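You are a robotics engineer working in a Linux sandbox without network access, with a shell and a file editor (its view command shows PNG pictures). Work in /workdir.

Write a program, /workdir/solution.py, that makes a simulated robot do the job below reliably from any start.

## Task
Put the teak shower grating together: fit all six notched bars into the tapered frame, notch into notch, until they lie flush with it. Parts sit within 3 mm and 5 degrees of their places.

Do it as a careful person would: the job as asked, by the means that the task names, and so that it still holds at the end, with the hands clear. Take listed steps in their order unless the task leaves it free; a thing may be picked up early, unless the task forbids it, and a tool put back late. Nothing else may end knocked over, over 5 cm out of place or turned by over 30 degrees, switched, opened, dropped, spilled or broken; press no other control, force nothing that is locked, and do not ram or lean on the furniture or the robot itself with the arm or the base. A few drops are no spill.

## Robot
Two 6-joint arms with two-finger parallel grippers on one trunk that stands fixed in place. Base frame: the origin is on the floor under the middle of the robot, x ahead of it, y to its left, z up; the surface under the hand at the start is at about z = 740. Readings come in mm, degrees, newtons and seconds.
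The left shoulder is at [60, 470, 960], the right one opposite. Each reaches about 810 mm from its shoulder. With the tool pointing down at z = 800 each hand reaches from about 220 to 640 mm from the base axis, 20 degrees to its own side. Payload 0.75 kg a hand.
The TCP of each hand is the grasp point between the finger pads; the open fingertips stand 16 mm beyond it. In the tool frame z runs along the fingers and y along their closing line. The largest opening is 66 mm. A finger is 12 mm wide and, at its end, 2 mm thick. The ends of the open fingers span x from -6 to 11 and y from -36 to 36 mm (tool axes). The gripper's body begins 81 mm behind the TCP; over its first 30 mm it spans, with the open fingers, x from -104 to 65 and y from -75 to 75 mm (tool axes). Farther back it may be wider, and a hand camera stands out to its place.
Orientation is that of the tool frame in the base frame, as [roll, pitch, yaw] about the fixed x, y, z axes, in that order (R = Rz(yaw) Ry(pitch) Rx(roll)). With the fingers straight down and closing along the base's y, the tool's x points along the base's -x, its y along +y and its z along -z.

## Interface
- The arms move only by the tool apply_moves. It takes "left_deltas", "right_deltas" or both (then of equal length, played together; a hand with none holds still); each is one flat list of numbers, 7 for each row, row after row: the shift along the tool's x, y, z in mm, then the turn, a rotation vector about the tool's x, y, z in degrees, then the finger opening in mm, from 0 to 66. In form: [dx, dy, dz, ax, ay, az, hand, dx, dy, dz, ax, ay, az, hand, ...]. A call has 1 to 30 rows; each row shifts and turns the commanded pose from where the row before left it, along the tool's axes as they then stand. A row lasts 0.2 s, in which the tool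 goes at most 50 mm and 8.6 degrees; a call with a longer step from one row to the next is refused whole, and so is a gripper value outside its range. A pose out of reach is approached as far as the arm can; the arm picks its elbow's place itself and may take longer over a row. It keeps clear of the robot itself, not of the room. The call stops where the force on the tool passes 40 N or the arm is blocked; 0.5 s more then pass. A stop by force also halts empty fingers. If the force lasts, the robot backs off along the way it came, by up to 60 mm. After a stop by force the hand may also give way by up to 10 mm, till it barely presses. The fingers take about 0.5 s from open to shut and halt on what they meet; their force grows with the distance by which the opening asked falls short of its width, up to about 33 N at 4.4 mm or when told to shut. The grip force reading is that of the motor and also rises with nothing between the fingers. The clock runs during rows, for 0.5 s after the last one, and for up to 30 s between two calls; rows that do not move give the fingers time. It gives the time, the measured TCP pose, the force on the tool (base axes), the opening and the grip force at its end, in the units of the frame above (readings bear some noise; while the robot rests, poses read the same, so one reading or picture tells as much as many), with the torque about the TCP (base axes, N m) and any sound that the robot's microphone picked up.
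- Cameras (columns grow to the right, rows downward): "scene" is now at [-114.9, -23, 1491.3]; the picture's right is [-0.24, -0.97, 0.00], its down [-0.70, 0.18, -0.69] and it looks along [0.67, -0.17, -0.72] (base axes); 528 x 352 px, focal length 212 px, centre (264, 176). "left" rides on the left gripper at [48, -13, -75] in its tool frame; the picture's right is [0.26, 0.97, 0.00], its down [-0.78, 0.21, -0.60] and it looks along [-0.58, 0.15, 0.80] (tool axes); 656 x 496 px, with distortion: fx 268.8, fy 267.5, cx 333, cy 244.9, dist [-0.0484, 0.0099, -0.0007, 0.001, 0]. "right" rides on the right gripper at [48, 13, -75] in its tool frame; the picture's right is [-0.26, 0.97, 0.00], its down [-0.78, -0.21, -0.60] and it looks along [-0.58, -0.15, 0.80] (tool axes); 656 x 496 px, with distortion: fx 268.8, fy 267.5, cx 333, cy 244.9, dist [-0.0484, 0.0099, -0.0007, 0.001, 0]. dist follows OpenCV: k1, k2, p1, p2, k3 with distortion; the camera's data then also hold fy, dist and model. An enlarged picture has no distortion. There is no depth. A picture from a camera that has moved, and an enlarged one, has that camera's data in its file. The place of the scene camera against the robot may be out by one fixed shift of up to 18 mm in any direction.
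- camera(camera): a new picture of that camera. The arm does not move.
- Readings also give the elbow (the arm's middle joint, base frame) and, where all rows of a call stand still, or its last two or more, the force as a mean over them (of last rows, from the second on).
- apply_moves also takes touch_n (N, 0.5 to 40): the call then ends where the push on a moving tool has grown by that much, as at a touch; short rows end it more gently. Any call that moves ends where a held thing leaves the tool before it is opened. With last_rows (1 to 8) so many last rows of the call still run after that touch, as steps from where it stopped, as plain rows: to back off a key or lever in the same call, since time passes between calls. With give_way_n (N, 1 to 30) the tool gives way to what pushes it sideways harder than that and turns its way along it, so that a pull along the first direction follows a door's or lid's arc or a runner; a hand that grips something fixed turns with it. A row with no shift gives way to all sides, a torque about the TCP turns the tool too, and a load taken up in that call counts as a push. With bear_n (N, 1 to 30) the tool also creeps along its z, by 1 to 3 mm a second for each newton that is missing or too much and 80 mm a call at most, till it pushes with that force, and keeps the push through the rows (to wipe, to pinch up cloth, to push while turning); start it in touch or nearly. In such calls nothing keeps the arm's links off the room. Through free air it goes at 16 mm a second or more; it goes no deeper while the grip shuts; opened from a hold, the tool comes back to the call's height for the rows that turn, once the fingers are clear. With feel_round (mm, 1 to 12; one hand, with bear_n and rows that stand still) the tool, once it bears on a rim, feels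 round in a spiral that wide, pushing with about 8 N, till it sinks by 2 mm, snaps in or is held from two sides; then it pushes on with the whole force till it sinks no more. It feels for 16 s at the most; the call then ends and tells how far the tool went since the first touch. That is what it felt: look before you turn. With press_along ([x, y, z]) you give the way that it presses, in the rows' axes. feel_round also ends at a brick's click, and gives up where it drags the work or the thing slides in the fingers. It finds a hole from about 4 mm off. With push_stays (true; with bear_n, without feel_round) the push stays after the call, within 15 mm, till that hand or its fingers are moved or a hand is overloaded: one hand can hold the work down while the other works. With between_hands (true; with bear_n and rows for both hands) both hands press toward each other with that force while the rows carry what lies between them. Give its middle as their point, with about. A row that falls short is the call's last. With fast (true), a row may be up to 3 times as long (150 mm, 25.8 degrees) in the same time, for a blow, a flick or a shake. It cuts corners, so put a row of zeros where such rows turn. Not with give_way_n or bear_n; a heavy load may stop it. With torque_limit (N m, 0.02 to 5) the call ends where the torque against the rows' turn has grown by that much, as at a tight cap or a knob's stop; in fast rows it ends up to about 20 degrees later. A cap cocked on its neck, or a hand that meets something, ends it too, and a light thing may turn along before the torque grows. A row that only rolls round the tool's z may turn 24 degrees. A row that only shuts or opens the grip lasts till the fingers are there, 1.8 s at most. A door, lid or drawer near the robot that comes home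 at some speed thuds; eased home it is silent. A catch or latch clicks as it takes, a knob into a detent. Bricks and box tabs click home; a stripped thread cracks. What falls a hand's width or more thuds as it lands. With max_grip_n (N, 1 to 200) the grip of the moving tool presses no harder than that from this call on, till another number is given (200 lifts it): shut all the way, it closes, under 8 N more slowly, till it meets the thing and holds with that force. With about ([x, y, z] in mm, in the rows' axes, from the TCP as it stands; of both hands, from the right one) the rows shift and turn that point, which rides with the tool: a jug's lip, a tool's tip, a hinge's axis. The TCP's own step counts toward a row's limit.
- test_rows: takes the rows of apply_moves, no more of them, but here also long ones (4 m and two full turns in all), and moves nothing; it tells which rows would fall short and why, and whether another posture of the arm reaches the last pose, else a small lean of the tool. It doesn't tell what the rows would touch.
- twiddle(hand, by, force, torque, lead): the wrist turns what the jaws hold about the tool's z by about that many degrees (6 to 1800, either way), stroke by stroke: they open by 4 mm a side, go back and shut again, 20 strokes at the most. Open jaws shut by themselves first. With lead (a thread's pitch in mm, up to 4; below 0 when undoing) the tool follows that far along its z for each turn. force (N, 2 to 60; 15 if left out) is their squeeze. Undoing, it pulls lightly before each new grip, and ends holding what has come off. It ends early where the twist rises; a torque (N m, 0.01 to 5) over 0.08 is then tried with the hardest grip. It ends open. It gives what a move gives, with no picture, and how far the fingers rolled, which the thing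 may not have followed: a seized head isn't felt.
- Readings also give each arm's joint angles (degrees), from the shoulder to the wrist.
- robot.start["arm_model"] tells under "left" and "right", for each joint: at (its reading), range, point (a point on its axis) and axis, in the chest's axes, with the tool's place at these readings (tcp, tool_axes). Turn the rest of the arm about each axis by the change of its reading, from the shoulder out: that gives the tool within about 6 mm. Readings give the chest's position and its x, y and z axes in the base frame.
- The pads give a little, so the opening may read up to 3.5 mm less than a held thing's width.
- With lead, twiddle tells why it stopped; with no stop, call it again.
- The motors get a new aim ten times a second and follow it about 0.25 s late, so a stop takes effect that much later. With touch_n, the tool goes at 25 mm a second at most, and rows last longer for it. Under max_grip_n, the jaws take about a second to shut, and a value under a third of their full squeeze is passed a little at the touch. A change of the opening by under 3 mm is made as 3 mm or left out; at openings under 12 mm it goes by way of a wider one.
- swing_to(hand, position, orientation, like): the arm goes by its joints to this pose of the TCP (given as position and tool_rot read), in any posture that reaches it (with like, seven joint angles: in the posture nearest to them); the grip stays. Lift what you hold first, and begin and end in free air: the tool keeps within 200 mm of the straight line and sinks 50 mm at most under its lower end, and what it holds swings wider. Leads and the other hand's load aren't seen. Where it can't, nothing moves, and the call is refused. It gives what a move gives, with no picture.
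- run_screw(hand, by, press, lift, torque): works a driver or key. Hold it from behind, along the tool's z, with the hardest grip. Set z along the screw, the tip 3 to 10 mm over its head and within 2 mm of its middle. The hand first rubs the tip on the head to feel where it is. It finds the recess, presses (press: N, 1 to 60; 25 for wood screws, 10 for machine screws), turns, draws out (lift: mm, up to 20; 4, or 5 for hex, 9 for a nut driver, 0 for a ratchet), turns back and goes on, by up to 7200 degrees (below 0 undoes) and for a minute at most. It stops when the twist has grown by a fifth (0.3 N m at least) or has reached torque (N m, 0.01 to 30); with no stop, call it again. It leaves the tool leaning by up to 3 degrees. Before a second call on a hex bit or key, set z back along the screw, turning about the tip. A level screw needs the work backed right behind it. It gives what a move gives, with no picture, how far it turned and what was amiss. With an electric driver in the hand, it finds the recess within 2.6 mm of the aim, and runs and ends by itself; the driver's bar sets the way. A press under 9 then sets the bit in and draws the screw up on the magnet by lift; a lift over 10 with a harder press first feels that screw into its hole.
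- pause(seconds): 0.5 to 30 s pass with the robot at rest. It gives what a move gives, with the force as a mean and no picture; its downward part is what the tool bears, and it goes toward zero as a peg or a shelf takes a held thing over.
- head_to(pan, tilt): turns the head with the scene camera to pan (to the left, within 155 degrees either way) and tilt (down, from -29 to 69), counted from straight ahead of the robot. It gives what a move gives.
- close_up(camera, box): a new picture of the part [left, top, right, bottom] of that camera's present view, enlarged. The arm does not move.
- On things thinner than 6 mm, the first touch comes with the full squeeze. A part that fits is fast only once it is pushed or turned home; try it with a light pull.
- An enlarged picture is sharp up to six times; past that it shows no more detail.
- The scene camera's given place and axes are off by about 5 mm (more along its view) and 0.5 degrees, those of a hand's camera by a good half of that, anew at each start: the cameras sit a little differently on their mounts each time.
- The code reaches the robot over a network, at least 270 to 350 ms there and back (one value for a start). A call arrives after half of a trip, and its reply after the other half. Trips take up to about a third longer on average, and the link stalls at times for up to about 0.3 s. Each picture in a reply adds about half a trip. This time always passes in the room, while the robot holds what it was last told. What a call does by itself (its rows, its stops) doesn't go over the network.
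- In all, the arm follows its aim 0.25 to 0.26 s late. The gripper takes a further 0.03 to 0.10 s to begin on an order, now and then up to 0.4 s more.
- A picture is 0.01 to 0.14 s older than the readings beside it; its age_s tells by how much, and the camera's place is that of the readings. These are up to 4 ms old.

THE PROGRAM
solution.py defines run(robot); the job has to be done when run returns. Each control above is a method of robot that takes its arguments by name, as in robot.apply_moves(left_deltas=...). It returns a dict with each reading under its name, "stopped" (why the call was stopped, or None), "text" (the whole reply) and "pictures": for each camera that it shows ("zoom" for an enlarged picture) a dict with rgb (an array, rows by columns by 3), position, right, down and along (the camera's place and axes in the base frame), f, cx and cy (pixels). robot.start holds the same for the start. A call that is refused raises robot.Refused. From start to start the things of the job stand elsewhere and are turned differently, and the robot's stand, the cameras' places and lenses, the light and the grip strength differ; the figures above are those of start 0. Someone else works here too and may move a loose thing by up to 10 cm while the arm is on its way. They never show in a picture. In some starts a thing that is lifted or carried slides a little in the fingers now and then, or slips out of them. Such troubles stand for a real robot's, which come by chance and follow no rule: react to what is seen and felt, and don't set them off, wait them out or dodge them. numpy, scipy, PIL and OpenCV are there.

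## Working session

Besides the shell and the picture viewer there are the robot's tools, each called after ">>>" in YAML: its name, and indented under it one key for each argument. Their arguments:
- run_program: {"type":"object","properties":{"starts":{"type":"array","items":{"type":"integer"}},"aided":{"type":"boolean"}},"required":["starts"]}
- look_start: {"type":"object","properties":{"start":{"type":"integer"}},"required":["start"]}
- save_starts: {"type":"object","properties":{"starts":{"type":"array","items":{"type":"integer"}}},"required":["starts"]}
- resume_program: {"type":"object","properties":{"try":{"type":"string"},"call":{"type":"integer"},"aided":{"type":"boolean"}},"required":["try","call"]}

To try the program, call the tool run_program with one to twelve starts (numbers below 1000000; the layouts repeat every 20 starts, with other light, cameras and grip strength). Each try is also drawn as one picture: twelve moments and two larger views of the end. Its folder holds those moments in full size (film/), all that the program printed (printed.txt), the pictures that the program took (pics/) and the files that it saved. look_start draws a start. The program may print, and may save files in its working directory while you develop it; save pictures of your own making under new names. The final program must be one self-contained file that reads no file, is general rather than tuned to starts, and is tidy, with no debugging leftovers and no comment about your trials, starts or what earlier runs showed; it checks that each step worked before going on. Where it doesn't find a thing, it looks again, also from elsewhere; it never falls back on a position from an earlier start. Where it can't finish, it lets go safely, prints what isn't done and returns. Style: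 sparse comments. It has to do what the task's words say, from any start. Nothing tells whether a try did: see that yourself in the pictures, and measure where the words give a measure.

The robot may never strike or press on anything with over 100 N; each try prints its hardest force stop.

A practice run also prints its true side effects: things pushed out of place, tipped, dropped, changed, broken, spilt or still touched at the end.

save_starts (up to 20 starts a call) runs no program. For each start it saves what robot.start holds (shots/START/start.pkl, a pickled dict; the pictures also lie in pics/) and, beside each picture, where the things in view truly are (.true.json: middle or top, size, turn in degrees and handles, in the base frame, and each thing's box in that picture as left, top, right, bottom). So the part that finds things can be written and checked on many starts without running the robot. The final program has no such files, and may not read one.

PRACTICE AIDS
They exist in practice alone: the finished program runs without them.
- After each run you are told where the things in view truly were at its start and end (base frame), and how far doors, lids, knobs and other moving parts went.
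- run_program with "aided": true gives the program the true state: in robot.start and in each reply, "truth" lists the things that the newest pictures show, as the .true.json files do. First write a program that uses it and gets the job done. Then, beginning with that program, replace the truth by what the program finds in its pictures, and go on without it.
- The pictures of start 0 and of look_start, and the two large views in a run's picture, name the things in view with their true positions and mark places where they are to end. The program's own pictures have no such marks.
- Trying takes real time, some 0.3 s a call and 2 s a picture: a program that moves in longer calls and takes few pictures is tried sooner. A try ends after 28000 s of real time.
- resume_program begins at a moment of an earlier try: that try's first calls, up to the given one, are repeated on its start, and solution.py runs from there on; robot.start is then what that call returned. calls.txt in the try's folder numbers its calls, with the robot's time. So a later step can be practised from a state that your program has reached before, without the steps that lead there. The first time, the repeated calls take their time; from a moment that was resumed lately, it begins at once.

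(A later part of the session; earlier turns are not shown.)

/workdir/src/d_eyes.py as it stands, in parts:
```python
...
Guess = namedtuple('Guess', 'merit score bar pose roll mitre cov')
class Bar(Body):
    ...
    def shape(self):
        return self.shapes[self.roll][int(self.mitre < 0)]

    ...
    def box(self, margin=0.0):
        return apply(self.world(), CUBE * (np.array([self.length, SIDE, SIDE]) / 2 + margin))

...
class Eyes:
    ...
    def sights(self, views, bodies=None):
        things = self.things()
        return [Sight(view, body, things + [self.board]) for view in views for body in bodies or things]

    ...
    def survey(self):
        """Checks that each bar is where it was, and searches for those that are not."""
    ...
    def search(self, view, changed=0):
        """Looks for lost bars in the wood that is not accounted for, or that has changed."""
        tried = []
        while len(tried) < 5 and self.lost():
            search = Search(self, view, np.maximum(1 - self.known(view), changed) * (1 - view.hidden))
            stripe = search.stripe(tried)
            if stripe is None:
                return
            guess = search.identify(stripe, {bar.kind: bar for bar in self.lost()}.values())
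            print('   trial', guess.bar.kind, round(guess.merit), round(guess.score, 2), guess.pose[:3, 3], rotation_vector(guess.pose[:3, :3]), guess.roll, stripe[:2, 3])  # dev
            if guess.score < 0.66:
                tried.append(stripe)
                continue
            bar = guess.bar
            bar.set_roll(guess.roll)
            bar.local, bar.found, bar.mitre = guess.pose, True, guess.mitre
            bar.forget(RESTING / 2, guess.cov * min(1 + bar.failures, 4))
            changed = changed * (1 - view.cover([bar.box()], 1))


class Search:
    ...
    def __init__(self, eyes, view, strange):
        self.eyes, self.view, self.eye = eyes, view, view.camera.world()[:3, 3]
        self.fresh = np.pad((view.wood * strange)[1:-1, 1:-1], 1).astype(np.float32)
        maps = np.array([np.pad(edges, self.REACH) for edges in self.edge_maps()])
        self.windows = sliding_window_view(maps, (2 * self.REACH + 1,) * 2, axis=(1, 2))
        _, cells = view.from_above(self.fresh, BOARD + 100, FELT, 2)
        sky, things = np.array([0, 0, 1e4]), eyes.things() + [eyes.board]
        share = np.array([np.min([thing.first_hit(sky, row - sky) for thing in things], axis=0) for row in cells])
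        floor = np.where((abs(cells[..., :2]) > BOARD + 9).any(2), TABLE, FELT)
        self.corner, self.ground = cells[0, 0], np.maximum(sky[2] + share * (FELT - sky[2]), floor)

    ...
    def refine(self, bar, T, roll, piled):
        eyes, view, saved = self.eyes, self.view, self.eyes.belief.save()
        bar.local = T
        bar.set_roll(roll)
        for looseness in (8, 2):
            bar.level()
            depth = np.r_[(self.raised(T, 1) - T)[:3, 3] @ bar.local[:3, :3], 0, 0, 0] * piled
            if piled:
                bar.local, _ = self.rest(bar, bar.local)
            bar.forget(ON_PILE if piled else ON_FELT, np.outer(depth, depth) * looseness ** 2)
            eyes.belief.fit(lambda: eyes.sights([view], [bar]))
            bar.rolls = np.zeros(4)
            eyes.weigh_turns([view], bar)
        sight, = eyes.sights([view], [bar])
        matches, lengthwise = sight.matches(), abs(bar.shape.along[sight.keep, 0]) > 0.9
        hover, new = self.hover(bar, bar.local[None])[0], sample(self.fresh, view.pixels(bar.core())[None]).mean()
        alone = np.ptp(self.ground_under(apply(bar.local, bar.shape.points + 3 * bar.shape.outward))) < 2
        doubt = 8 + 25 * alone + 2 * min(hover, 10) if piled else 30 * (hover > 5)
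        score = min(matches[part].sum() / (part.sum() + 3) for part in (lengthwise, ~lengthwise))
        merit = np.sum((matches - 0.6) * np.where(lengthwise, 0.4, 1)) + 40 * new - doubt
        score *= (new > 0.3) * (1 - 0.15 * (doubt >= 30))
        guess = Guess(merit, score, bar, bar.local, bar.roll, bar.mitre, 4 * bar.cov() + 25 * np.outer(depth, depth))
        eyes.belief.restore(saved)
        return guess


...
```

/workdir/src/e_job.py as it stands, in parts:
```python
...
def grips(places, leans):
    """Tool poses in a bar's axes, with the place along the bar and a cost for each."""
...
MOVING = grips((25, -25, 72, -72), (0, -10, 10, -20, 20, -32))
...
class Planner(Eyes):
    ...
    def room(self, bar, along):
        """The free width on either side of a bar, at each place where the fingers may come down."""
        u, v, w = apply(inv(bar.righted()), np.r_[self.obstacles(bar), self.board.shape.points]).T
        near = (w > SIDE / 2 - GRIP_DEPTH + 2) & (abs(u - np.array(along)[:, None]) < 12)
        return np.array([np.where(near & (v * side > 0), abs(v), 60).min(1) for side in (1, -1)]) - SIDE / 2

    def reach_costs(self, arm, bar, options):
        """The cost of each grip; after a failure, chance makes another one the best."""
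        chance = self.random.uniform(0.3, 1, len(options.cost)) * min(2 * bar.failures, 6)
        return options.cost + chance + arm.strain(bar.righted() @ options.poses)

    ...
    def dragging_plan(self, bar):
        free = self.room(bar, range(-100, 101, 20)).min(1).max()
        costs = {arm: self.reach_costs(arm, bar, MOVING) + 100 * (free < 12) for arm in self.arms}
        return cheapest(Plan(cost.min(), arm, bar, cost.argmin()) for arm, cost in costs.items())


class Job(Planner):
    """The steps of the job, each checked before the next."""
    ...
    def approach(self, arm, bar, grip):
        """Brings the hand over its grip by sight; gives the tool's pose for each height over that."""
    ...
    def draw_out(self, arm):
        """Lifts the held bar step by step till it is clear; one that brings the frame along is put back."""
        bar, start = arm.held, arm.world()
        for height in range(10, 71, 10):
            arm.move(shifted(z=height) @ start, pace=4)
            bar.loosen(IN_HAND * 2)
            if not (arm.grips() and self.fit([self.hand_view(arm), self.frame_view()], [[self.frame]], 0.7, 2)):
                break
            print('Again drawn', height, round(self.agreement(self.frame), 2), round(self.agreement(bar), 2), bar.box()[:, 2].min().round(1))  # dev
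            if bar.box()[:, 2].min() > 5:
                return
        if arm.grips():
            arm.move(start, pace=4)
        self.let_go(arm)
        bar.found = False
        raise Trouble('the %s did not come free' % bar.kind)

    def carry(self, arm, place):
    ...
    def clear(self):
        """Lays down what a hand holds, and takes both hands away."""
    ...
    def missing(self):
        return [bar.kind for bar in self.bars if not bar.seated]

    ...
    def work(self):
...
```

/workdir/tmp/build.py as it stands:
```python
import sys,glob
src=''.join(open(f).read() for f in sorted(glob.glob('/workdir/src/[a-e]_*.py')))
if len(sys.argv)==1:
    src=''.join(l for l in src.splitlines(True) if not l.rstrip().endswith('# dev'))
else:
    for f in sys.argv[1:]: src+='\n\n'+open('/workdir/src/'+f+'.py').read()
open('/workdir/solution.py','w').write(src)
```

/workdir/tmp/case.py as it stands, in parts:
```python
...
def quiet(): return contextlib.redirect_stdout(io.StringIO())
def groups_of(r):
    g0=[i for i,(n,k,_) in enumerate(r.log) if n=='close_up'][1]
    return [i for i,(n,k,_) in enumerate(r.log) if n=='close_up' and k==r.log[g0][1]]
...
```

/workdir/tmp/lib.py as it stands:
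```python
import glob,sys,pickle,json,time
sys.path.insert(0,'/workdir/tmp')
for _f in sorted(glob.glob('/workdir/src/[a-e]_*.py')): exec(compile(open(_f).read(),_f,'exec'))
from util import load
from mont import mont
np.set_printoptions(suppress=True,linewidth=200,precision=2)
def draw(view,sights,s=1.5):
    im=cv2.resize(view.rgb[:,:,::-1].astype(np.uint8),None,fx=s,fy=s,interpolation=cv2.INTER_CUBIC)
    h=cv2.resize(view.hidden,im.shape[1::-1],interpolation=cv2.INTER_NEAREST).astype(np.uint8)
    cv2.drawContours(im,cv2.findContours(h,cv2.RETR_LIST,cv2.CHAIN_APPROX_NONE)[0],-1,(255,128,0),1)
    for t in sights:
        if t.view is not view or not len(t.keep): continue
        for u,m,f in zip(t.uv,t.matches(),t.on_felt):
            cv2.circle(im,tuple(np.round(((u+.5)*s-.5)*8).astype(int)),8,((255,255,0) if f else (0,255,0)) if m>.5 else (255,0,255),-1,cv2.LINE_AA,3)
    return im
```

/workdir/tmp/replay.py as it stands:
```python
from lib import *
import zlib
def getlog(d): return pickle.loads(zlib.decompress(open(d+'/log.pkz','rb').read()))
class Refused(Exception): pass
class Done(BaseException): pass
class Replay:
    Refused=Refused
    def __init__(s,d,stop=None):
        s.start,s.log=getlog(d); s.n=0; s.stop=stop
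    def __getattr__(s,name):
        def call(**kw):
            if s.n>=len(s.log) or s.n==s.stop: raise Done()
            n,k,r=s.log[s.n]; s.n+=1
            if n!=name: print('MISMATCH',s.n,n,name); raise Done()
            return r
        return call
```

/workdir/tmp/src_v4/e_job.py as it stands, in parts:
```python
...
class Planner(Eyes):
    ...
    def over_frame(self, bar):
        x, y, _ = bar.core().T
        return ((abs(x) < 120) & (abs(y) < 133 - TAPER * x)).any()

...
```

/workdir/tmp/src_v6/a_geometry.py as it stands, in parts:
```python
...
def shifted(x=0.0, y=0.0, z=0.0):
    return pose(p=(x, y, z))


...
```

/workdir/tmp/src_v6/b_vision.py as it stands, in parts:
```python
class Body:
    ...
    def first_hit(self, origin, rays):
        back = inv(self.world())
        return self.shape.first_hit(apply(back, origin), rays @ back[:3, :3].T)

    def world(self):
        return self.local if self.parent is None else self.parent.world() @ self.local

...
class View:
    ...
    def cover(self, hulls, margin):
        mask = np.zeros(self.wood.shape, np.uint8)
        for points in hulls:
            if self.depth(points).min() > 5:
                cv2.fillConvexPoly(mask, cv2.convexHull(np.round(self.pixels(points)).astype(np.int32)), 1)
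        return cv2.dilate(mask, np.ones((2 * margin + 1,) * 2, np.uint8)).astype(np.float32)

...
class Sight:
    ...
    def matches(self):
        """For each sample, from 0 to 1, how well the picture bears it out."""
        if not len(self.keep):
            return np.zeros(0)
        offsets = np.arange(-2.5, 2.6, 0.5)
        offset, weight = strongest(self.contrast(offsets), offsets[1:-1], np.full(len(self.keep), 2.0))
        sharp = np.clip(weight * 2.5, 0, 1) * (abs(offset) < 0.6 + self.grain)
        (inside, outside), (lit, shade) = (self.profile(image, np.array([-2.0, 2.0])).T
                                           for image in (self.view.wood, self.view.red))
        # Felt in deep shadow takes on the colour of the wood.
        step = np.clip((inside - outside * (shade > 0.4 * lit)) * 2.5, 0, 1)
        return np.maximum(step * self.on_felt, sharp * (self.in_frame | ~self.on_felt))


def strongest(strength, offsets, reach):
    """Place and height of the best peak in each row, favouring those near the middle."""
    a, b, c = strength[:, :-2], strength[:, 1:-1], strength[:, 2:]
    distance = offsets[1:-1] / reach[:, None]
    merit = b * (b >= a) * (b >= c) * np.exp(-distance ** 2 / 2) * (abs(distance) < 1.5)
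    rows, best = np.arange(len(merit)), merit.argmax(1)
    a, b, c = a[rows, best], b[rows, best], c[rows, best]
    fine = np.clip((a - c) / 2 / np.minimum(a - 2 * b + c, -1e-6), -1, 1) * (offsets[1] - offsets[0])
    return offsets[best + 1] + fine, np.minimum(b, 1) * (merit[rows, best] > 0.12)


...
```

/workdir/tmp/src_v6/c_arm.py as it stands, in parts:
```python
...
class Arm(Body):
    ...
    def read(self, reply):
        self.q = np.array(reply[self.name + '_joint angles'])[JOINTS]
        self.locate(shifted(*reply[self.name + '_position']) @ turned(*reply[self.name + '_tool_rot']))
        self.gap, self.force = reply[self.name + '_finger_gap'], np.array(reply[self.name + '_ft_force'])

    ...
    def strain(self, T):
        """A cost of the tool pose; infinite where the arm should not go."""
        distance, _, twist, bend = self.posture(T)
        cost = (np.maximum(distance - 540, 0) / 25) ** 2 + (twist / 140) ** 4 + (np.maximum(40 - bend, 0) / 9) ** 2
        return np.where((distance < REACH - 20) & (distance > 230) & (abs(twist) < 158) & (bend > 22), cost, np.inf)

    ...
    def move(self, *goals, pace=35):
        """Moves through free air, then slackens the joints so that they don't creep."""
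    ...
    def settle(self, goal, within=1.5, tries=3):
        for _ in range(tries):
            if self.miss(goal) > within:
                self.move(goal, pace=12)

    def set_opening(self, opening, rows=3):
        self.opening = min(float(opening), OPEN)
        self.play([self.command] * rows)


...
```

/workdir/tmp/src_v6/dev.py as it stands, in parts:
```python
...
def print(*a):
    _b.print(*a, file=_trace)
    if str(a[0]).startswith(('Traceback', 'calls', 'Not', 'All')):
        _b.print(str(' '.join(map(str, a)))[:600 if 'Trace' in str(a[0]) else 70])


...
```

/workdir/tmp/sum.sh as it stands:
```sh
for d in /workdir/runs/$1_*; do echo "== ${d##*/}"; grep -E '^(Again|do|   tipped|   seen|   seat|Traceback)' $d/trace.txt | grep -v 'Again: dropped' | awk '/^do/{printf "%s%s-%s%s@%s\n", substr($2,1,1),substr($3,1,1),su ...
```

View /workdir/tmp/m.png

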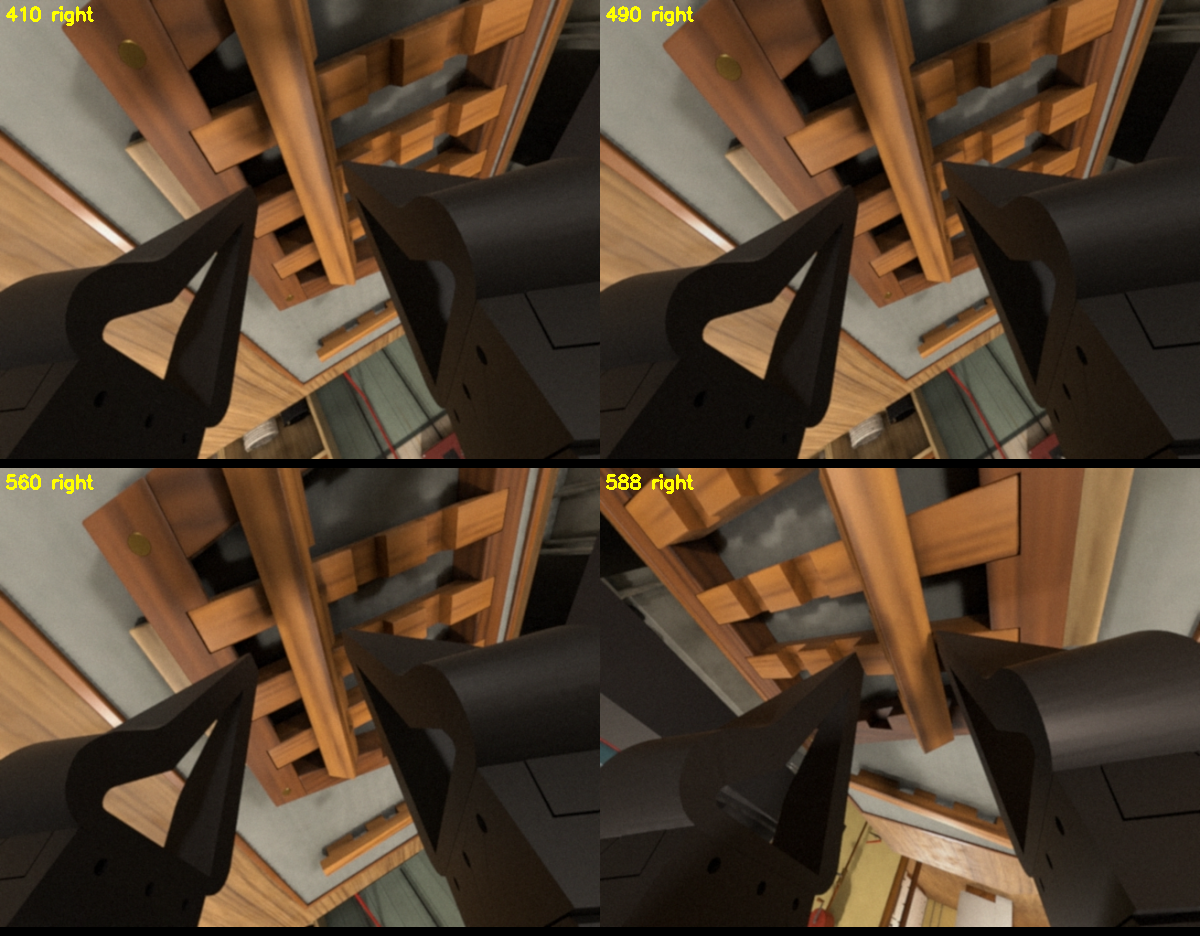

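```bash
cd /workdir && python3 - <<'E'
p='src/e_job.py'; s=open(p).read()
old='''        free = self.room(bar, range(-100, 101, 20)).min(1).max()
        costs = {arm: self.reach_costs(arm, bar, MOVING) + 100 * (free < 12) for arm in self.arms}
'''
new='''        stuck = bar.over_frame() or bar.failures > 5 or self.room(bar, range(-100, 101, 20)).min(1).max() < 12
        costs = {arm: self.reach_costs(arm, bar, MOVING) + 100 * stuck for arm in self.arms}
'''
assert old in s; s=s.replace(old,new)
old='''        bar.found = False
        arm.move(shifted(z=15) @ arm.world(), pace=5)
'''
new='''        bar.found, bar.failures = False, bar.failures + 1
        arm.move(shifted(z=15) @ arm.world(), pace=5)
'''
assert old in s; s=s.replace(old,new)
open(p,'w').write(s)
E
cat > src/x_tight.py <<'E'
def experiment(robot):
    job = Job(robot)
    rng = np.random.default_rng(int(abs(robot.start['left_position'][0]) * 10))
    job.clear(); job.survey()
    for side, arm in ((1, job.arms[0]), (-1, job.arms[1])):
        bars = sorted([b for b in job.bars if b.found and b.world()[1, 3] * side > 0], key=lambda b: abs(b.world()[1, 3]))
        bar, far = bars[0], [50, 90][int(rng.integers(2))]
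        s = np.sign(bar.world()[1, 1]) * side
        G = grips((0,), (0, 10, -10))
        k = (G.cost + arm.strain(bar.world() @ G.poses)).argmin()
        arm.opening = 40.0
        try:
            goal = job.approach(arm, bar, shifted(0, -s * 20, 0) @ G.poses[k])
            arm.set_opening(0); arm.move(goal(0), pace=6); arm.settle(goal(0), 2)
            T = shifted(y=side * far) @ goal(0)
            arm.move(T, pace=3); arm.move(shifted(0, -side * 6, 0) @ T, shifted(0, -side * 6, 40) @ T, pace=6)
            print('Again PUSHED', side, far)
        except Trouble as t:
            print('Again', t)
        job.clear(); job.survey()
    job.work(); print('All' if job.finished else 'Not', job.missing())
E
python3 tmp/build.py dev x_tight
```

```text
(no output)
```

>>> run_program:
  starts: [7,14,15,12]

```text
start 7: the program ran to its end; ended at 3075 s after 1107 calls; force stops 12, the hardest at 51 N; side effects: none; picture: runs/027_start7/film.png
truly, at the start (base frame, mm): notched teak bearer middle [395.0, 235.0, 763.0], turned -90.0 degrees; notched teak bearer middle [405.0, -380.0, 763.0], turned -90.0 degrees; notched teak bearer middle [415.0, 115.0, 763.0], turned -90.0 degrees; long teak cross slat middle [405.0, -440.0, 763.0], turned 0.0 degrees; medium teak cross slat middle [405.0, 175.0, 763.0], turned 180.0 degrees; short teak cross slat middle [405.0, -320.0, 763.0], turned 180.0 degrees; teak grating frame middle [405.0, -100.0, 765.0], turned -90.0 degrees; grating work board middle [405.0, -100.0, 750.0], turned -90.0 degrees
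truly, at the end (base frame, mm): notched teak bearer middle [398.0, 239.0, 763.0], turned -89.0 degrees; notched teak bearer middle [406.0, -430.0, 763.0], turned -90.0 degrees; notched teak bearer middle [405.0, -150.0, 767.0], turned 90.0 degrees; long teak cross slat middle [406.0, -452.0, 763.0], turned 0.0 degrees; medium teak cross slat middle [409.0, 216.0, 763.0], turned -179.0 degrees; short teak cross slat middle [410.0, -406.0, 763.0], turned -179.0 degrees
Not ['bearer', 'bearer', 'long slat', 'medium slat', 'short slat']
calls 1107 cpu 1765

start 14: the program ran to its end; ended at 3681 s after 1081 calls; force stops 0; side effects: none; picture: runs/027_start14/film.png
truly, at the start (base frame, mm): notched teak bearer middle [445.0, 235.0, 763.0], turned -90.0 degrees; notched teak bearer middle [455.0, -380.0, 763.0], turned -90.0 degrees; notched teak bearer middle [465.0, 115.0, 763.0], turned -90.0 degrees; long teak cross slat middle [455.0, -440.0, 763.0], turned 0.0 degrees; medium teak cross slat middle [455.0, 175.0, 763.0], turned 180.0 degrees; short teak cross slat middle [455.0, -320.0, 763.0], turned -180.0 degrees; teak grating frame middle [455.0, -100.0, 765.0], turned -90.0 degrees; grating work board middle [455.0, -100.0, 750.0], turned -90.0 degrees
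truly, at the end (base frame, mm): notched teak bearer middle [454.0, -100.0, 767.0], turned 90.0 degrees; notched teak bearer middle [457.0, -420.0, 763.0], turned -90.0 degrees; notched teak bearer middle [454.0, -150.0, 767.0], turned 90.0 degrees; long teak cross slat middle [456.0, -452.0, 763.0], turned 1.0 degrees; medium teak cross slat middle [458.0, 218.0, 763.0], turned -178.0 degrees; short teak cross slat middle [460.0, -398.0, 763.0], turned 180.0 degrees
Not ['bearer', 'long slat', 'medium slat', 'short slat']
calls 1081 cpu 2602

start 15: the program ran to its end; ended at 4518 s after 1467 calls; force stops 3, the hardest at 49 N; side effects: none; picture: runs/027_start15/film.png
truly, at the start (base frame, mm): notched teak bearer middle [395.0, 185.0, 763.0], turned -90.0 degrees; notched teak bearer middle [405.0, -430.0, 763.0], turned -90.0 degrees; notched teak bearer middle [415.0, 65.0, 763.0], turned -90.0 degrees; long teak cross slat middle [405.0, -490.0, 763.0], turned 0.0 degrees; medium teak cross slat middle [405.0, 125.0, 763.0], turned 180.0 degrees; short teak cross slat middle [405.0, -370.0, 763.0], turned -180.0 degrees; teak grating frame middle [405.0, -150.0, 765.0], turned -90.0 degrees; grating work board middle [405.0, -150.0, 750.0], turned -90.0 degrees
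truly, at the end (base frame, mm): notched teak bearer middle [406.0, -100.0, 767.0], turned 90.0 degrees; notched teak bearer middle [406.0, -479.0, 763.0], turned -90.0 degrees; notched teak bearer middle [405.0, -150.0, 767.0], turned 90.0 degrees; long teak cross slat middle [407.0, -502.0, 763.0], turned -1.0 degrees; medium teak cross slat middle [411.0, 126.0, 763.0], turned 177.0 degrees; short teak cross slat middle [411.0, -453.0, 763.0], turned -180.0 degrees
Not ['bearer', 'long slat', 'medium slat', 'short slat']
calls 1467 cpu 2856

start 12: the program ran to its end; ended at 1142 s after 409 calls; force stops 0; side effects: none; picture: runs/027_start12/film.png
truly, at the start (base frame, mm): notched teak bearer middle [395.0, 235.0, 763.0], turned -90.0 degrees; notched teak bearer middle [405.0, -380.0, 763.0], turned -90.0 degrees; notched teak bearer middle [415.0, 115.0, 763.0], turned -90.0 degrees; long teak cross slat middle [405.0, -440.0, 763.0], turned 0.0 degrees; medium teak cross slat middle [405.0, 175.0, 763.0], turned 180.0 degrees; short teak cross slat middle [405.0, -320.0, 763.0], turned 180.0 degrees; teak grating frame middle [405.0, -100.0, 765.0], turned -90.0 degrees; grating work board middle [405.0, -100.0, 750.0], turned -90.0 degrees
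truly, at the end (base frame, mm): notched teak bearer middle [395.0, 235.0, 763.0], turned -90.0 degrees; notched teak bearer middle [406.0, -427.0, 763.0], turned -90.0 degrees; notched teak bearer middle [414.0, 159.0, 763.0], turned -91.0 degrees; long teak cross slat middle [405.0, -449.0, 763.0], turned 0.0 degrees; medium teak cross slat middle [405.0, 181.0, 763.0], turned 179.0 degrees; short teak cross slat middle [410.0, -404.0, 763.0], turned -180.0 degrees
Not ['bearer', 'bearer', 'bearer', 'long slat', 'medium slat', 'short 
calls 409 cpu 438
```

```bash
cd /workdir && bash tmp/sum.sh 027 2>/dev/null | cut -c1-1100; grep -v slide runs/027_start12/trace.txt | cut -c1-170 | sed -n 8,50p
```

```text
== 027_start12
Again PUSHED 1 50|Again PUSHED -1 90|ml-bea@59|the bearer was not gripped 70|ml-bea@77|the bearer was not gripped 88|ml-bea@95|the bearer not as seen 98|ml-bea@102|the bearer not as seen 105|ml-bea@109|the bearer not as seen 112|ml-bea@116|the bearer not as seen 119|ml-bea@123|the bearer not as seen 126|ml-bea@130|the bearer not as seen 133|ml-bea@137|the bearer not as seen 140|ml-bea@144|the bearer not as seen 147|ml-bea@151|the bearer not as seen 154|ml-bea@158|the bearer not as seen 161|ml-bea@165|the bearer not as seen 171|ml-bea@175|the bearer not as seen 178|ml-bea@182|the bearer not as seen 185|ml-bea@189|the bearer not as seen 192|ml-bea@196|the bearer not as seen 199|ml-bea@203|the bearer not as seen 206|ml-bea@210|the bearer not as seen 213|ml-bea@217|the bearer not as seen 220|ml-bea@224|the bearer not as seen 227|ml-bea@231|the bearer not as seen 237|ml-bea@241|the bearer not as seen 247|ml-bea@251|the bearer not as seen 254|ml-bea@258|the bearer not as seen 264|ml-bea@268|the bearer not as seen 271|ml-bea@275|the bearer not as seen 278|ml-bea@282|the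 bearer not as seen 2
== 027_start14
Again PUSHED 1 90|Again PUSHED -1 90|mr-lonr1@81|the long slat not as seen 86|ml-bea@103|the bearer was not gripped 118|ml-bea@138|the bearer was not gripped 153|mr-bear1@173|the bearer not as seen 178|mr-bear1@195|the bearer not as seen 200|ml-lon@217|the long slat not as seen 220|mr-bear3@237|the bearer not as seen 242|mr-bear1@259|the bearer not as seen 264|mr-medr3@281|the medium slat not as seen 286|ml-lon@303|the long slat not as seen 306|ml-lon@323|the long slat not as seen 329|mr-lonr3@346|the long slat not as seen 351|ml-bea@368|the bearer was not gripped 383|ml-bea@403|the bearer was not gripped 418|ml-bea@438|the bearer was not gripped 453|ml-bea@473|ml-bea@515|the bearer was not gripped 530|ml-bea@545|the bearer was not gripped 568|fr-bea@580|ml-bea@625|fr-bea@666|mr-bea@709|the bearer was not gripped 730|mr-bear2@773|the bearer not as seen 779|mr-bea@785|the bearer was not gripped 806|mr-bea@818|the bearer was not gripped 839|mr-bea@848|the bearer was not gripped 869|mr-bea@878|the bearer not as seen 881|mr-bea@887|the bearer not as seen 893|mr-bea@899|the bearer not as 
== 027_start15
Again PUSHED 1 90|Again PUSHED -1 90|ml-bea@89|the bearer was not gripped 104|dl-bea@126|ml-bea@161|the bearer was not gripped 176|mr-bear1@198|the bearer not as seen 203|ml-bea@222|the bearer was not gripped 237|ml-bea@259|mr-lonr3@304|the long slat not as seen 307|fr-bea@318|mr-lonr1@369|the long slat not as seen 372|ml-bea@391|the bearer was not gripped 412|mr-lonr1@429|the long slat not as seen 432|mr-lonr1@446|the long slat not as seen 449|mr-lonr1@463|the long slat not as seen 466|ml-bea@485|the bearer was not gripped 506|dl-bea@528|dl-bea@569|dl-bea@606|dl-bea@647|mr-lonr3@684|the long slat not as seen 689|ml-bea@708|the bearer was not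 gripped 729|mr-bear3@751|the bearer not as seen 756|ml-bea@770|the bearer not as seen 775|ml-bear2@783|stopped in row 6 (left hand): the force on the tool passed its limit at 43 N (the readings|ml-bea@806|the bearer was not gripped 827|ml-bea@849|the bearer not as seen 852|mr-lon@871|the long slat not as seen 876|ml-bea@895|the bearer was not gripped 916|ml-bea@938|the bearer was not gripped 959|mr-lonr3@976|the long slat not as seen 979|mr-lonr
== 027_start7
Again PUSHED 1 90|Again PUSHED -1 90|mr-medr3@77|the medium slat not as seen 82|ml-bea@99|the bearer was not gripped 114|ml-bea@134|the bearer was not gripped 149|ml-bea@169|the bearer was not gripped 184|ml-bea@204|the bearer was not gripped 219|ml-bea@239|the bearer was not gripped 254|ml-bea@263|fr-bea@298|dl-bea@339|dl-bea@367|dl-bea@389|dl-bea@417|dl-bea@445|dl-bea@473|mr-bea@501|stopped in row 5 (right hand): the force on the tool passed its limit at 43 N (the reading|mr-bea@522|the bearer was not gripped 543|mr-bea@552|stopped in row 5 (right hand): the force on the tool passed its limit at 43 N (the reading|mr-bea@573|stopped in row 5 (right hand): the force on the tool passed its limit at 45 N (the reading|mr-bea@594|stopped in row 5 (right hand): the force on the tool passed its limit at 51 N (the reading|mr-bea@615|stopped in row 5 (right hand): the force on the tool passed its limit at 44 N (the reading|mr-bea@636|stopped in row 5 (right hand): the force on the tool passed its limit at 45 N (the reading|mr-bea@657|stopped in row 5 (right hand): the force on the tool passe
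   trial bearer 71 0.65 [  8.92 259.26 -15.03] [ 0.01  0.01 -0.22] 0 [ -8. 281.]
   trial bearer 73 0.66 [  8.9  259.1  -15.01] [  0.01  -0.01 179.67] 0 [ -2. 263.]
   trial medium slat 20 0.51 [ 58.03 277.13   4.75] [14.6  10.5   1.27] 0 [102. 283.]
   trial medium slat -4 0.44 [-107.37  280.96   -6.  ] [15.07  0.65 -0.46] 0 [-118.  283.]
   trial medium slat -60 0.26 [-96.13 272.35   9.11] [35.47 15.02  3.99] 0 [-110.  269.]
   trial medium slat -67 0.21 [ 46.01 268.2   10.72] [  0.8  -64.34 156.89] 0 [ 94. 271.]
Again PUSHED -1 90
   trial long slat 90 0.87 [-10.42 278.04   2.29] [14.78  9.24  0.97] 0 [  2. 275.]
   trial medium slat 31 0.31 [  12.57 -347.28  -15.04] [0.01 0.   0.46] 0 [  20. -347.]
   trial short slat 78 0.69 [   4.88 -303.46  -15.01] [-0.01  0.01  0.34] 0 [   8. -301.]
   trial medium slat 29 0.3 [  12.15 -347.27  -15.02] [ 0.01 -0.    0.47] 0 [  -4. -329.]
   trial medium slat 14 0.54 [ -62.72 -350.56  -11.76] [-33.3   -0.22   0.38] 0 [ -90. -347.]
   trial bearer -23 0.22 [  41.18 -344.34  -15.  ] [  0.    -0.   169.93] 2 [  60. -343.]
   trial medium slat 38 0.68 [  -9.69 -344.79   -3.51] [-33.07 -14.53   4.7 ] 0 [  20. -335.]
   trial bearer 60 0.72 [-14.89 253.26  16.9 ] [6.74 3.72 0.41] 0 [  4. 259.]
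survey [('bea', [-10, 334, -15], 0, 0), ('bea', [-12, 254, 13], 0, 0), ('bea', [9, 260, -15], 0, 0), ('lon', [-10, 278, 2], 0, 0), ('med', [-9, -345, -4], 0, 0), ('sho', 
do move_bar left bearer [-11.79 254.13  12.71] [6.5  3.39 0.34] 0 6.9 0 59
A step failed: the bearer was not gripped
Again: the bearer was not gripped 70
survey [('bea', [-10, 334, -15], 0, 0), ('bea', [-9, 255, 9], 0, 0), ('bea', [9, 260, -15], 0, 0), ('lon', [-2, 281, -10], 0, 0), ('med', [-9, -345, -4], 0, 0), ('sho', [
do move_bar left bearer [ -8.93 255.05   8.87] [6.43 3.01 0.19] 0 8.1 12 77
A step failed: the bearer was not gripped
Again: the bearer was not gripped 88
survey [('bea', [-10, 334, -15], 0, 0), ('bea', [-9, 255, 9], 0, 0), ('bea', [8, 260, -15], 0, 0), ('lon', [0, 282, -12], 0, 0), ('med', [-9, -345, -4], 0, 0), ('sho', [5
do move_bar left bearer [ -8.67 255.16   8.63] [6.45 2.96 0.1 ] 0 8.7 6 95
A step failed: the bearer does not lie as it was seen
Again: the bearer does not lie as it was seen 98
   trial bearer 87 0.79 [ -8.7  256.05   9.14] [12.67  2.9   0.06] 0 [  6. 263.]
survey [('bea', [-10, 334, -15], 0, 0), ('bea', [-9, 256, 9], 0, 0), ('bea', [9, 259, -15], 0, 0), ('lon', [0, 282, -13], 0, 0), ('med', [-9, -345, -4], 0, 0), ('sho', [5
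do move_bar left bearer [ -8.7  256.05   9.14] [12.67  2.9   0.06] 0 9.3 6 102
A step failed: the bearer does not lie as it was seen
Again: the bearer does not lie as it was seen 105
survey [('bea', [-10, 335, -15], 0, 0), ('bea', [-7, 257, 6], 0, 0), ('bea', [9, 259, -15], 0, 0), ('lon', [2, 282, -15], 0, 0), ('med', [-9, -345, -4], 0, 0), ('sho', [5
do move_bar left bearer [ -6.61 256.87   5.53] [12.11  3.48 -0.  ] 0 9.1 1 109
A step failed: the bearer does not lie as it was seen
Again: the bearer does not lie as it was seen 112
   trial bearer 87 0.81 [ -7.73 256.35   7.74] [12.52  2.74  0.02] 0 [  6. 263.]
survey [('bea', [-10, 335, -15], 0, 0), ('bea', [-8, 256, 8], 0, 0), ('bea', [9, 259, -15], 0, 0), ('lon', [2, 283, -15], 0, 0), ('med', [-9, -345, -5], 0, 0), ('sho', [5
do move_bar left bearer [ -7.73 256.35   7.74] [12.52  2.74  0.02] 0 8.5 18 116
A step failed: the bearer does not lie as it was seen
Again: the bearer does not lie as it was seen 119
survey [('bea', [-10, 335, -15], 0, 0), ('bea', [-5, 257, 4], 0, 0), ('bea', [9, 259, -15], 0, 0), ('lon', [2, 283, -15], 0, 0), ('med', [-9, -346, -5], 0, 0), ('sho', [5
do move_bar left bearer [ -4.95 256.95   4.33] [12.63  2.46  0.  ] 0 8.7 1 123
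```

```bash
cd /workdir/tmp && cat > t44.py <<'E'
from replay import *
s,log=getlog('../runs/027_start12')
idx=[i+1 for i,(n,k,r) in enumerate(log) if n=='close_up' and i<80]
print([(i,log[i-1][1]['camera'][0],log[i-1][1]['box'][:2]) for i in idx])
E
python3 t44.py; cat case.py
```

```text
[(8, 's', [247, 180]), (9, 's', [159, 170]), (10, 's', [291, 170]), (13, 'l', [0, 0]), (16, 'l', [0, 0]), (33, 's', [159, 170]), (34, 's', [291, 170]), (37, 'r', [0, 0]), (40, 'r', [0, 0]), (56, 's', [159, 170]), (57, 's', [291, 170]), (58, 's', [159, 170]), (59, 's', [291, 170]), (62, 'l', [0, 0]), (65, 'l', [0, 0]), (76, 's', [159, 170]), (77, 's', [291, 170]), (80, 'l', [0, 0])]
from replay import *
import io,contextlib
def quiet(): return contextlib.redirect_stdout(io.StringIO())
def groups_of(r):
    g0=[i for i,(n,k,_) in enumerate(r.log) if n=='close_up'][1]
    return [i for i,(n,k,_) in enumerate(r.log) if n=='close_up' and k==r.log[g0][1]]
def state_before(d,n):
    """surveys only, up to the last one before call n; returns job, replay, index of the next survey"""
    r=Replay('../runs/'+d); job=Job(r)
    with quiet():
        job.clear(); job.survey()
        for g in groups_of(r)[1:]:
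            if g>=n: return job,r,g
            r.n=g; job.survey()
            for b in job.bars:
                if b.found and not b.seated and b.in_slot(2): b.seat()
```

```bash
cd /workdir/tmp && cat > t45.py <<'E'
from replay import *
s,log=getlog('../runs/027_start12')
g=lambda i:log[i-1][2]['pictures']['zoom']['rgb'][:,:,::-1]
A=np.hstack([g(58),g(59)])
B=np.hstack([cv2.resize(g(i),(528,399),interpolation=cv2.INTER_AREA) for i in (62,65)])
cv2.imwrite('m.png',cv2.resize(np.vstack([A,B]),None,fx=1.4,fy=1.4,interpolation=cv2.INTER_CUBIC))
E
python3 t45.py
```

```text
(no output)
```

View /workdir/tmp/m.png

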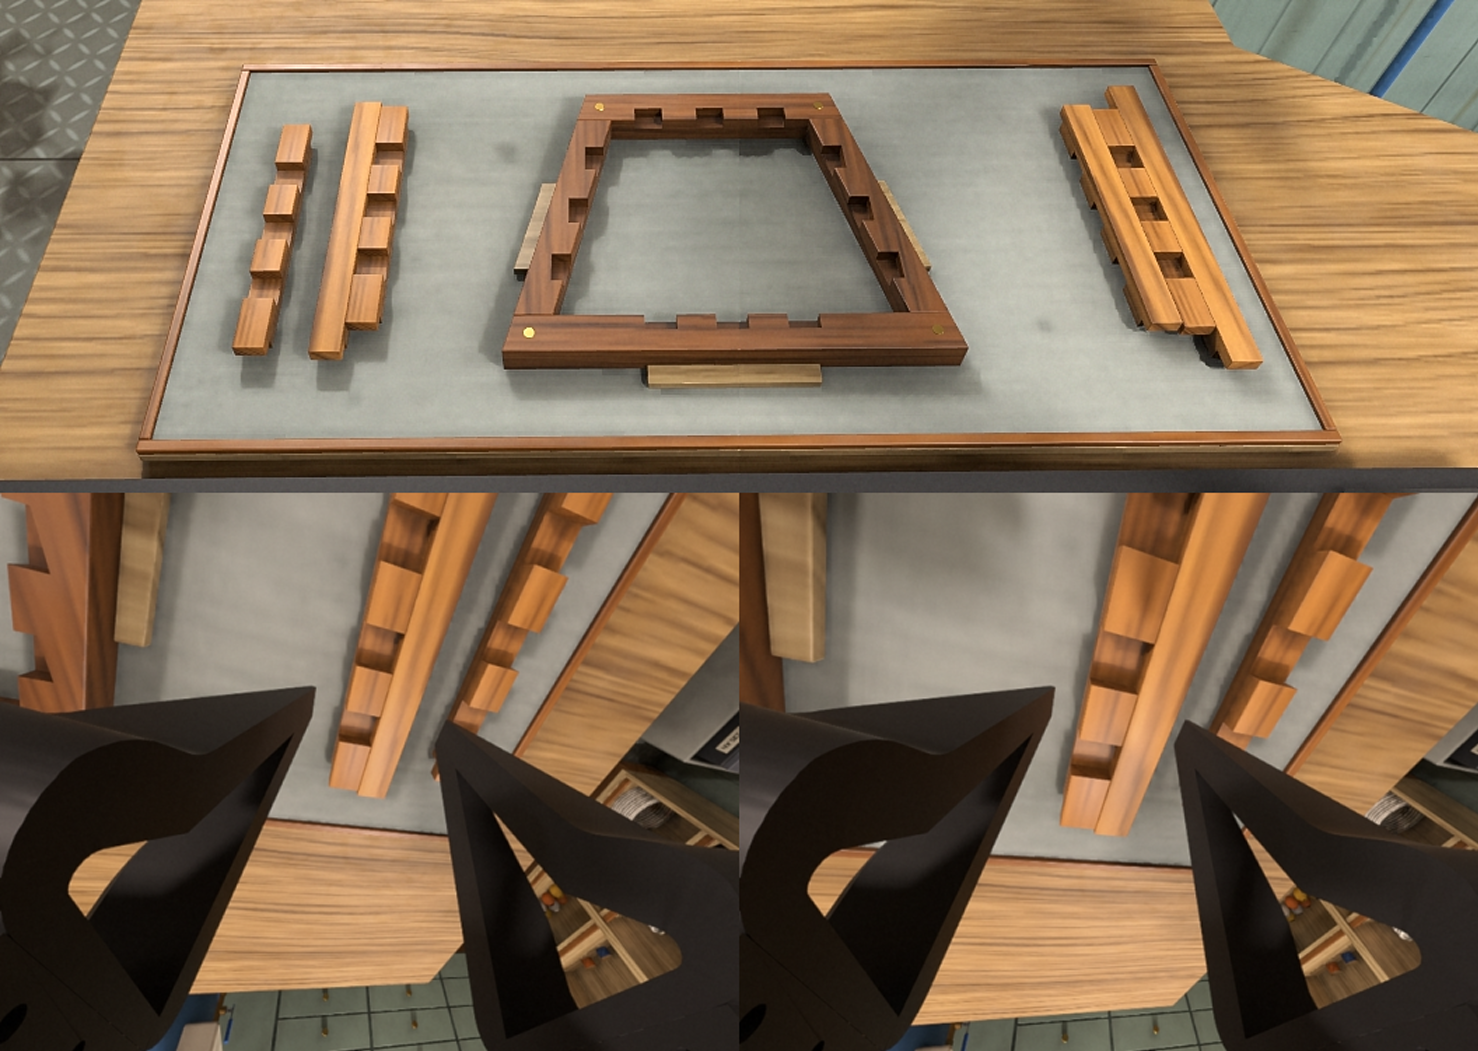

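```bash
cd /workdir && cp -r src tmp/src_v7 && python3 - <<'E'
p='src/b_vision.py'; s=open(p).read()
old="        return np.maximum(step * self.on_felt, sharp * (self.in_frame | ~self.on_felt))\n"
new="        seam = 0.8 * np.minimum(inside, outside)\n        return np.maximum(step * self.on_felt, sharp * np.where(self.in_frame | ~self.on_felt, 1, seam))\n"
assert old in s; open(p,'w').write(s.replace(old,new))
p='src/d_eyes.py'; s=open(p).read()
old="            changed = changed * (1 - view.cover([bar.box()], 1))\n"
new="            changed, tried = changed * (1 - view.cover([bar.box()], 1)), []\n"
assert old in s; s=s.replace(old,new)
old="        self.corner, self.ground ="
new="""        sights = eyes.sights([view])
        self.rays = np.concatenate([sight.points for sight in sights]) - self.eye
        self.gains = np.concatenate([sight.gains() for sight in sights])
        self.corner, self.ground ="""
s=s.replace(old,new)
old=s[s.index("        merit = np.sum((matches - 0.6)"):s.index("        guess = Guess(")]
new="""        # A guess has to explain more than the known edges that it would hide.
        merit = sight.gains().sum() - self.gains[bar.first_hit(self.eye, self.rays) < 1].sum() + 40 * new - doubt
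        score *= (new > 0.3) * (1 - 0.15 * (doubt >= 30))
"""
s=s.replace(old,new)
open(p,'w').write(s)
p='src/b_vision.py'; s=open(p).read()
old="\n\ndef strongest("
new='''
    def gains(self):
        """What each sample tells for or against the pose; lengthwise edges tell less."""
        return (self.matches() - 0.6) * np.where(abs(self.body.shape.along[self.keep, 0]) > 0.9, 0.4, 1)


def strongest('''
s=s.replace(old,new,1); open(p,'w').write(s)
E
cd tmp && cat > t46.py <<'E'
from case import *
for st in sys.argv[1:]:
    r=Replay('../runs/027_start'+st); job=Job(r)
    with quiet(): job.clear(); job.survey()
    for g in groups_of(r)[1:3]:
        r.n=g; t=time.time(); buf=io.StringIO()
        with contextlib.redirect_stdout(buf): job.survey()
        for l in buf.getvalue().splitlines(): print('  ',' '.join(l.split())[6:90])
        print(st,g,'%.0fs'%(time.time()-t),[(b.kind[:3],b.found and b.world()[:3,3].round().astype(int).tolist(),b.roll) for b in job.bars])
E
(OMP_NUM_THREADS=1 python3 t46.py 12 7 > a.txt 2>&1 & OMP_NUM_THREADS=1 python3 t46.py 14 15 > b.txt 2>&1; wait; cat a.txt b.txt)
```

```text
   bearer 103 0.84 [ 8.92 259.24 -15.03] [ 0.01 0.01 -0.23] 0 [ -8. 281.]
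   medium slat 93 0.84 [ 0.09 280.48 -15.04] [-0. 0.01 -0.45] 0 [ -6. 283.]
12 32 27s [('bea', [-10, 334, -15], 0), ('bea', [0, -279, -15], 0), ('bea', [9, 259, -15], 0), ('lon', [0, -339, -15], 0), ('med', [0, 280, -15], 0), ('sho', [0, -219, -15], 0)]
   long slat 86 0.71 [ 0.45 -347.3 -15.03] [ 0.01 -0. 0.43] 0 [ 20. -347.]
   short slat 110 0.93 [ 4.89 -303.46 -15.01] [-0.01 0.01 0.34] 0 [ 4. -305.]
   bearer -8 0.0 [ -14.97 -318.61 9.86] [-31.3 1.61 0.02] 0 [ -2. -321.]
12 55 21s [('bea', [-10, 334, -15], 0), ('bea', False, 0), ('bea', [9, 259, -15], 0), ('lon', [0, -347, -15], 0), ('med', [0, 280, -15], 0), ('sho', [5, -303, -15], 0)]
   bearer 63 0.56 [-10.1 338.34 -15.04] [0. 0.01 0.3 ] 0 [ -6. 333.]
   bearer 110 0.85 [ 12.49 294.75 -15. ] [-0. 0.01 0.42] 0 [ 8. 297.]
   medium slat 70 0.88 [ -0.22 316.63 -14.53] [0.63 0.37 0.66] 0 [ -6. 327.]
   bearer 74 0.79 [-28.95 330.99 10.65] [4.82 3.08 1.47] 0 [-12. 339.]
7 35 42s [('bea', [-29, 331, 11], 0), ('bea', [0, -280, -15], 0), ('bea', [12, 295, -15], 0), ('lon', [0, -339, -15], 0), ('med', [0, 317, -15], 0), ('sho', [0, -220, -15], 0)]
   long slat 74 0.64 [ 0.57 -349.3 -15.06] [ 0. -0. 0.36] 0 [ 22. -349.]
   short slat 108 0.92 [ 2.48 -305.37 -15.03] [-0.01 0. 0.29] 0 [ 4. -303.]
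   long slat 55 0.46 [ 3.28 -349.16 -15.02] [ 0. -0. 0.38] 0 [ 14. -343.]
   long slat 9 0.58 [ -68.66 -349.82 -7.66] [-32.21 6.41 -1.53] 0 [ -96. -343.]
   long slat 14 0.56 [ -30.17 -345.52 -1.19] [-31.87 -15.23 4.74] 0 [ -38. -345.]
   bearer -3 0.41 [ 30.7 -331.88 1.05] [ 10.21 24.87 168.77] 2 [ 58. -345.]
   long slat 73 0.64 [ 0.15 -349.19 -15.02] [0.01 0. 0.36] 0 [ -4. -325.]
7 58 60s [('bea', [-28, 332, 9], 0), ('bea', False, 0), ('bea', [12, 295, -15], 0), ('lon', False, 0), ('med', [0, 317, -15], 0), ('sho', [2, -305, -15], 0)]
   bearer 107 0.85 [ 10.53 295.57 -14.99] [-0. 0.01 0.75] 0 [ 6. 297.]
   medium slat 73 0.87 [ -0.07 317.12 -14.96] [-0.11 0.31 0.75] 0 [ -6. 329.]
   bearer 93 0.9 [ -9.96 338.91 -15.03] [0. 0.01 1.02] 0 [-10. 341.]
14 37 19s [('bea', [-10, 339, -15], 0), ('bea', [0, -279, -15], 0), ('bea', [11, 296, -15], 0), ('lon', [0, -339, -15], 0), ('med', [0, 317, -15], 0), ('sho', [0, -220, -15], 0)]
   long slat 70 0.58 [ 0.15 -346.69 -15.05] [0.01 0. 0.68] 0 [ 22. -347.]
   short slat 110 0.93 [ 2.71 -302.9 -15.03] [-0. 0. 0.59] 0 [ 4. -301.]
   long slat 69 0.59 [ -0.09 -346.63 -14.99] [0.01 0.01 0.68] 0 [ 16. -341.]
   long slat 16 0.57 [ -68.91 -347.09 -6.91] [-33.58 4.48 -0.69] 0 [ -94. -341.]
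   long slat 29 0.66 [ 6.73 -342.38 -1.14] [-33.25 -15.62 5.29] 0 [ -4. -339.]
   long slat 71 0.58 [ 0.07 -346.65 -15.01] [0.01 0.01 0.68] 0 [ -4. -323.]
   bearer -9 0.29 [ 41.02 -343.42 -15.02] [ -0. -0. 169.59] 2 [ 56. -341.]
14 62 71s [('bea', [-10, 339, -15], 0), ('bea', False, 0), ('bea', [11, 296, -15], 0), ('lon', False, 0), ('med', [0, 317, -14], 0), ('sho', [3, -303, -15], 0)]
   bearer 115 0.89 [ 10.35 296.69 -14.99] [-0. 0.01 0.36] 0 [ 6. 299.]
   medium slat 72 0.85 [ -0.62 318.89 -14.59] [1.55 0.35 0.57] 0 [ -6. 329.]
   bearer 79 0.95 [ -9.78 340.39 -15.4 ] [3. 0.14 0.57] 0 [-12. 341.]
15 39 27s [('bea', [-10, 340, -15], 0), ('bea', [0, -280, -15], 0), ('bea', [10, 297, -15], 0), ('lon', [0, -339, -15], 0), ('med', [-1, 319, -15], 0), ('sho', [0, -220, -15], 0)]
   long slat 66 0.6 [ 0.33 -346.11 -15.02] [0.01 0. 0.26] 0 [ 22. -347.]
   short slat 111 0.93 [ 3.89 -302.23 -15.01] [-0.01 0.01 0.2 ] 0 [ 6. -299.]
   long slat 65 0.59 [ 0.25 -346.13 -15.02] [0.01 0.01 0.25] 0 [ 16. -341.]
   long slat 8 0.57 [ -68.72 -345.65 -6.53] [-34.8 6.04 -1.71] 0 [ -94. -341.]
   long slat 67 0.6 [ 0.26 -346.14 -15.02] [0.01 0.01 0.25] 0 [ -4. -323.]
   long slat 5 0.36 [ 12.35 -329.31 8.51] [ 20.89 -8.01 167.98] 0 [ 54. -341.]
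   bearer 22 0.55 [ -21.18 -342.07 -1.66] [-34.58 -15.13 4.95] 2 [ -36. -341.]
15 66 53s [('bea', [-10, 340, -15], 0), ('bea', False, 0), ('bea', [10, 297, -15], 0), ('lon', False, 0), ('med', [-1, 318, -14], 0), ('sho', [4, -302, -15], 0)]
```

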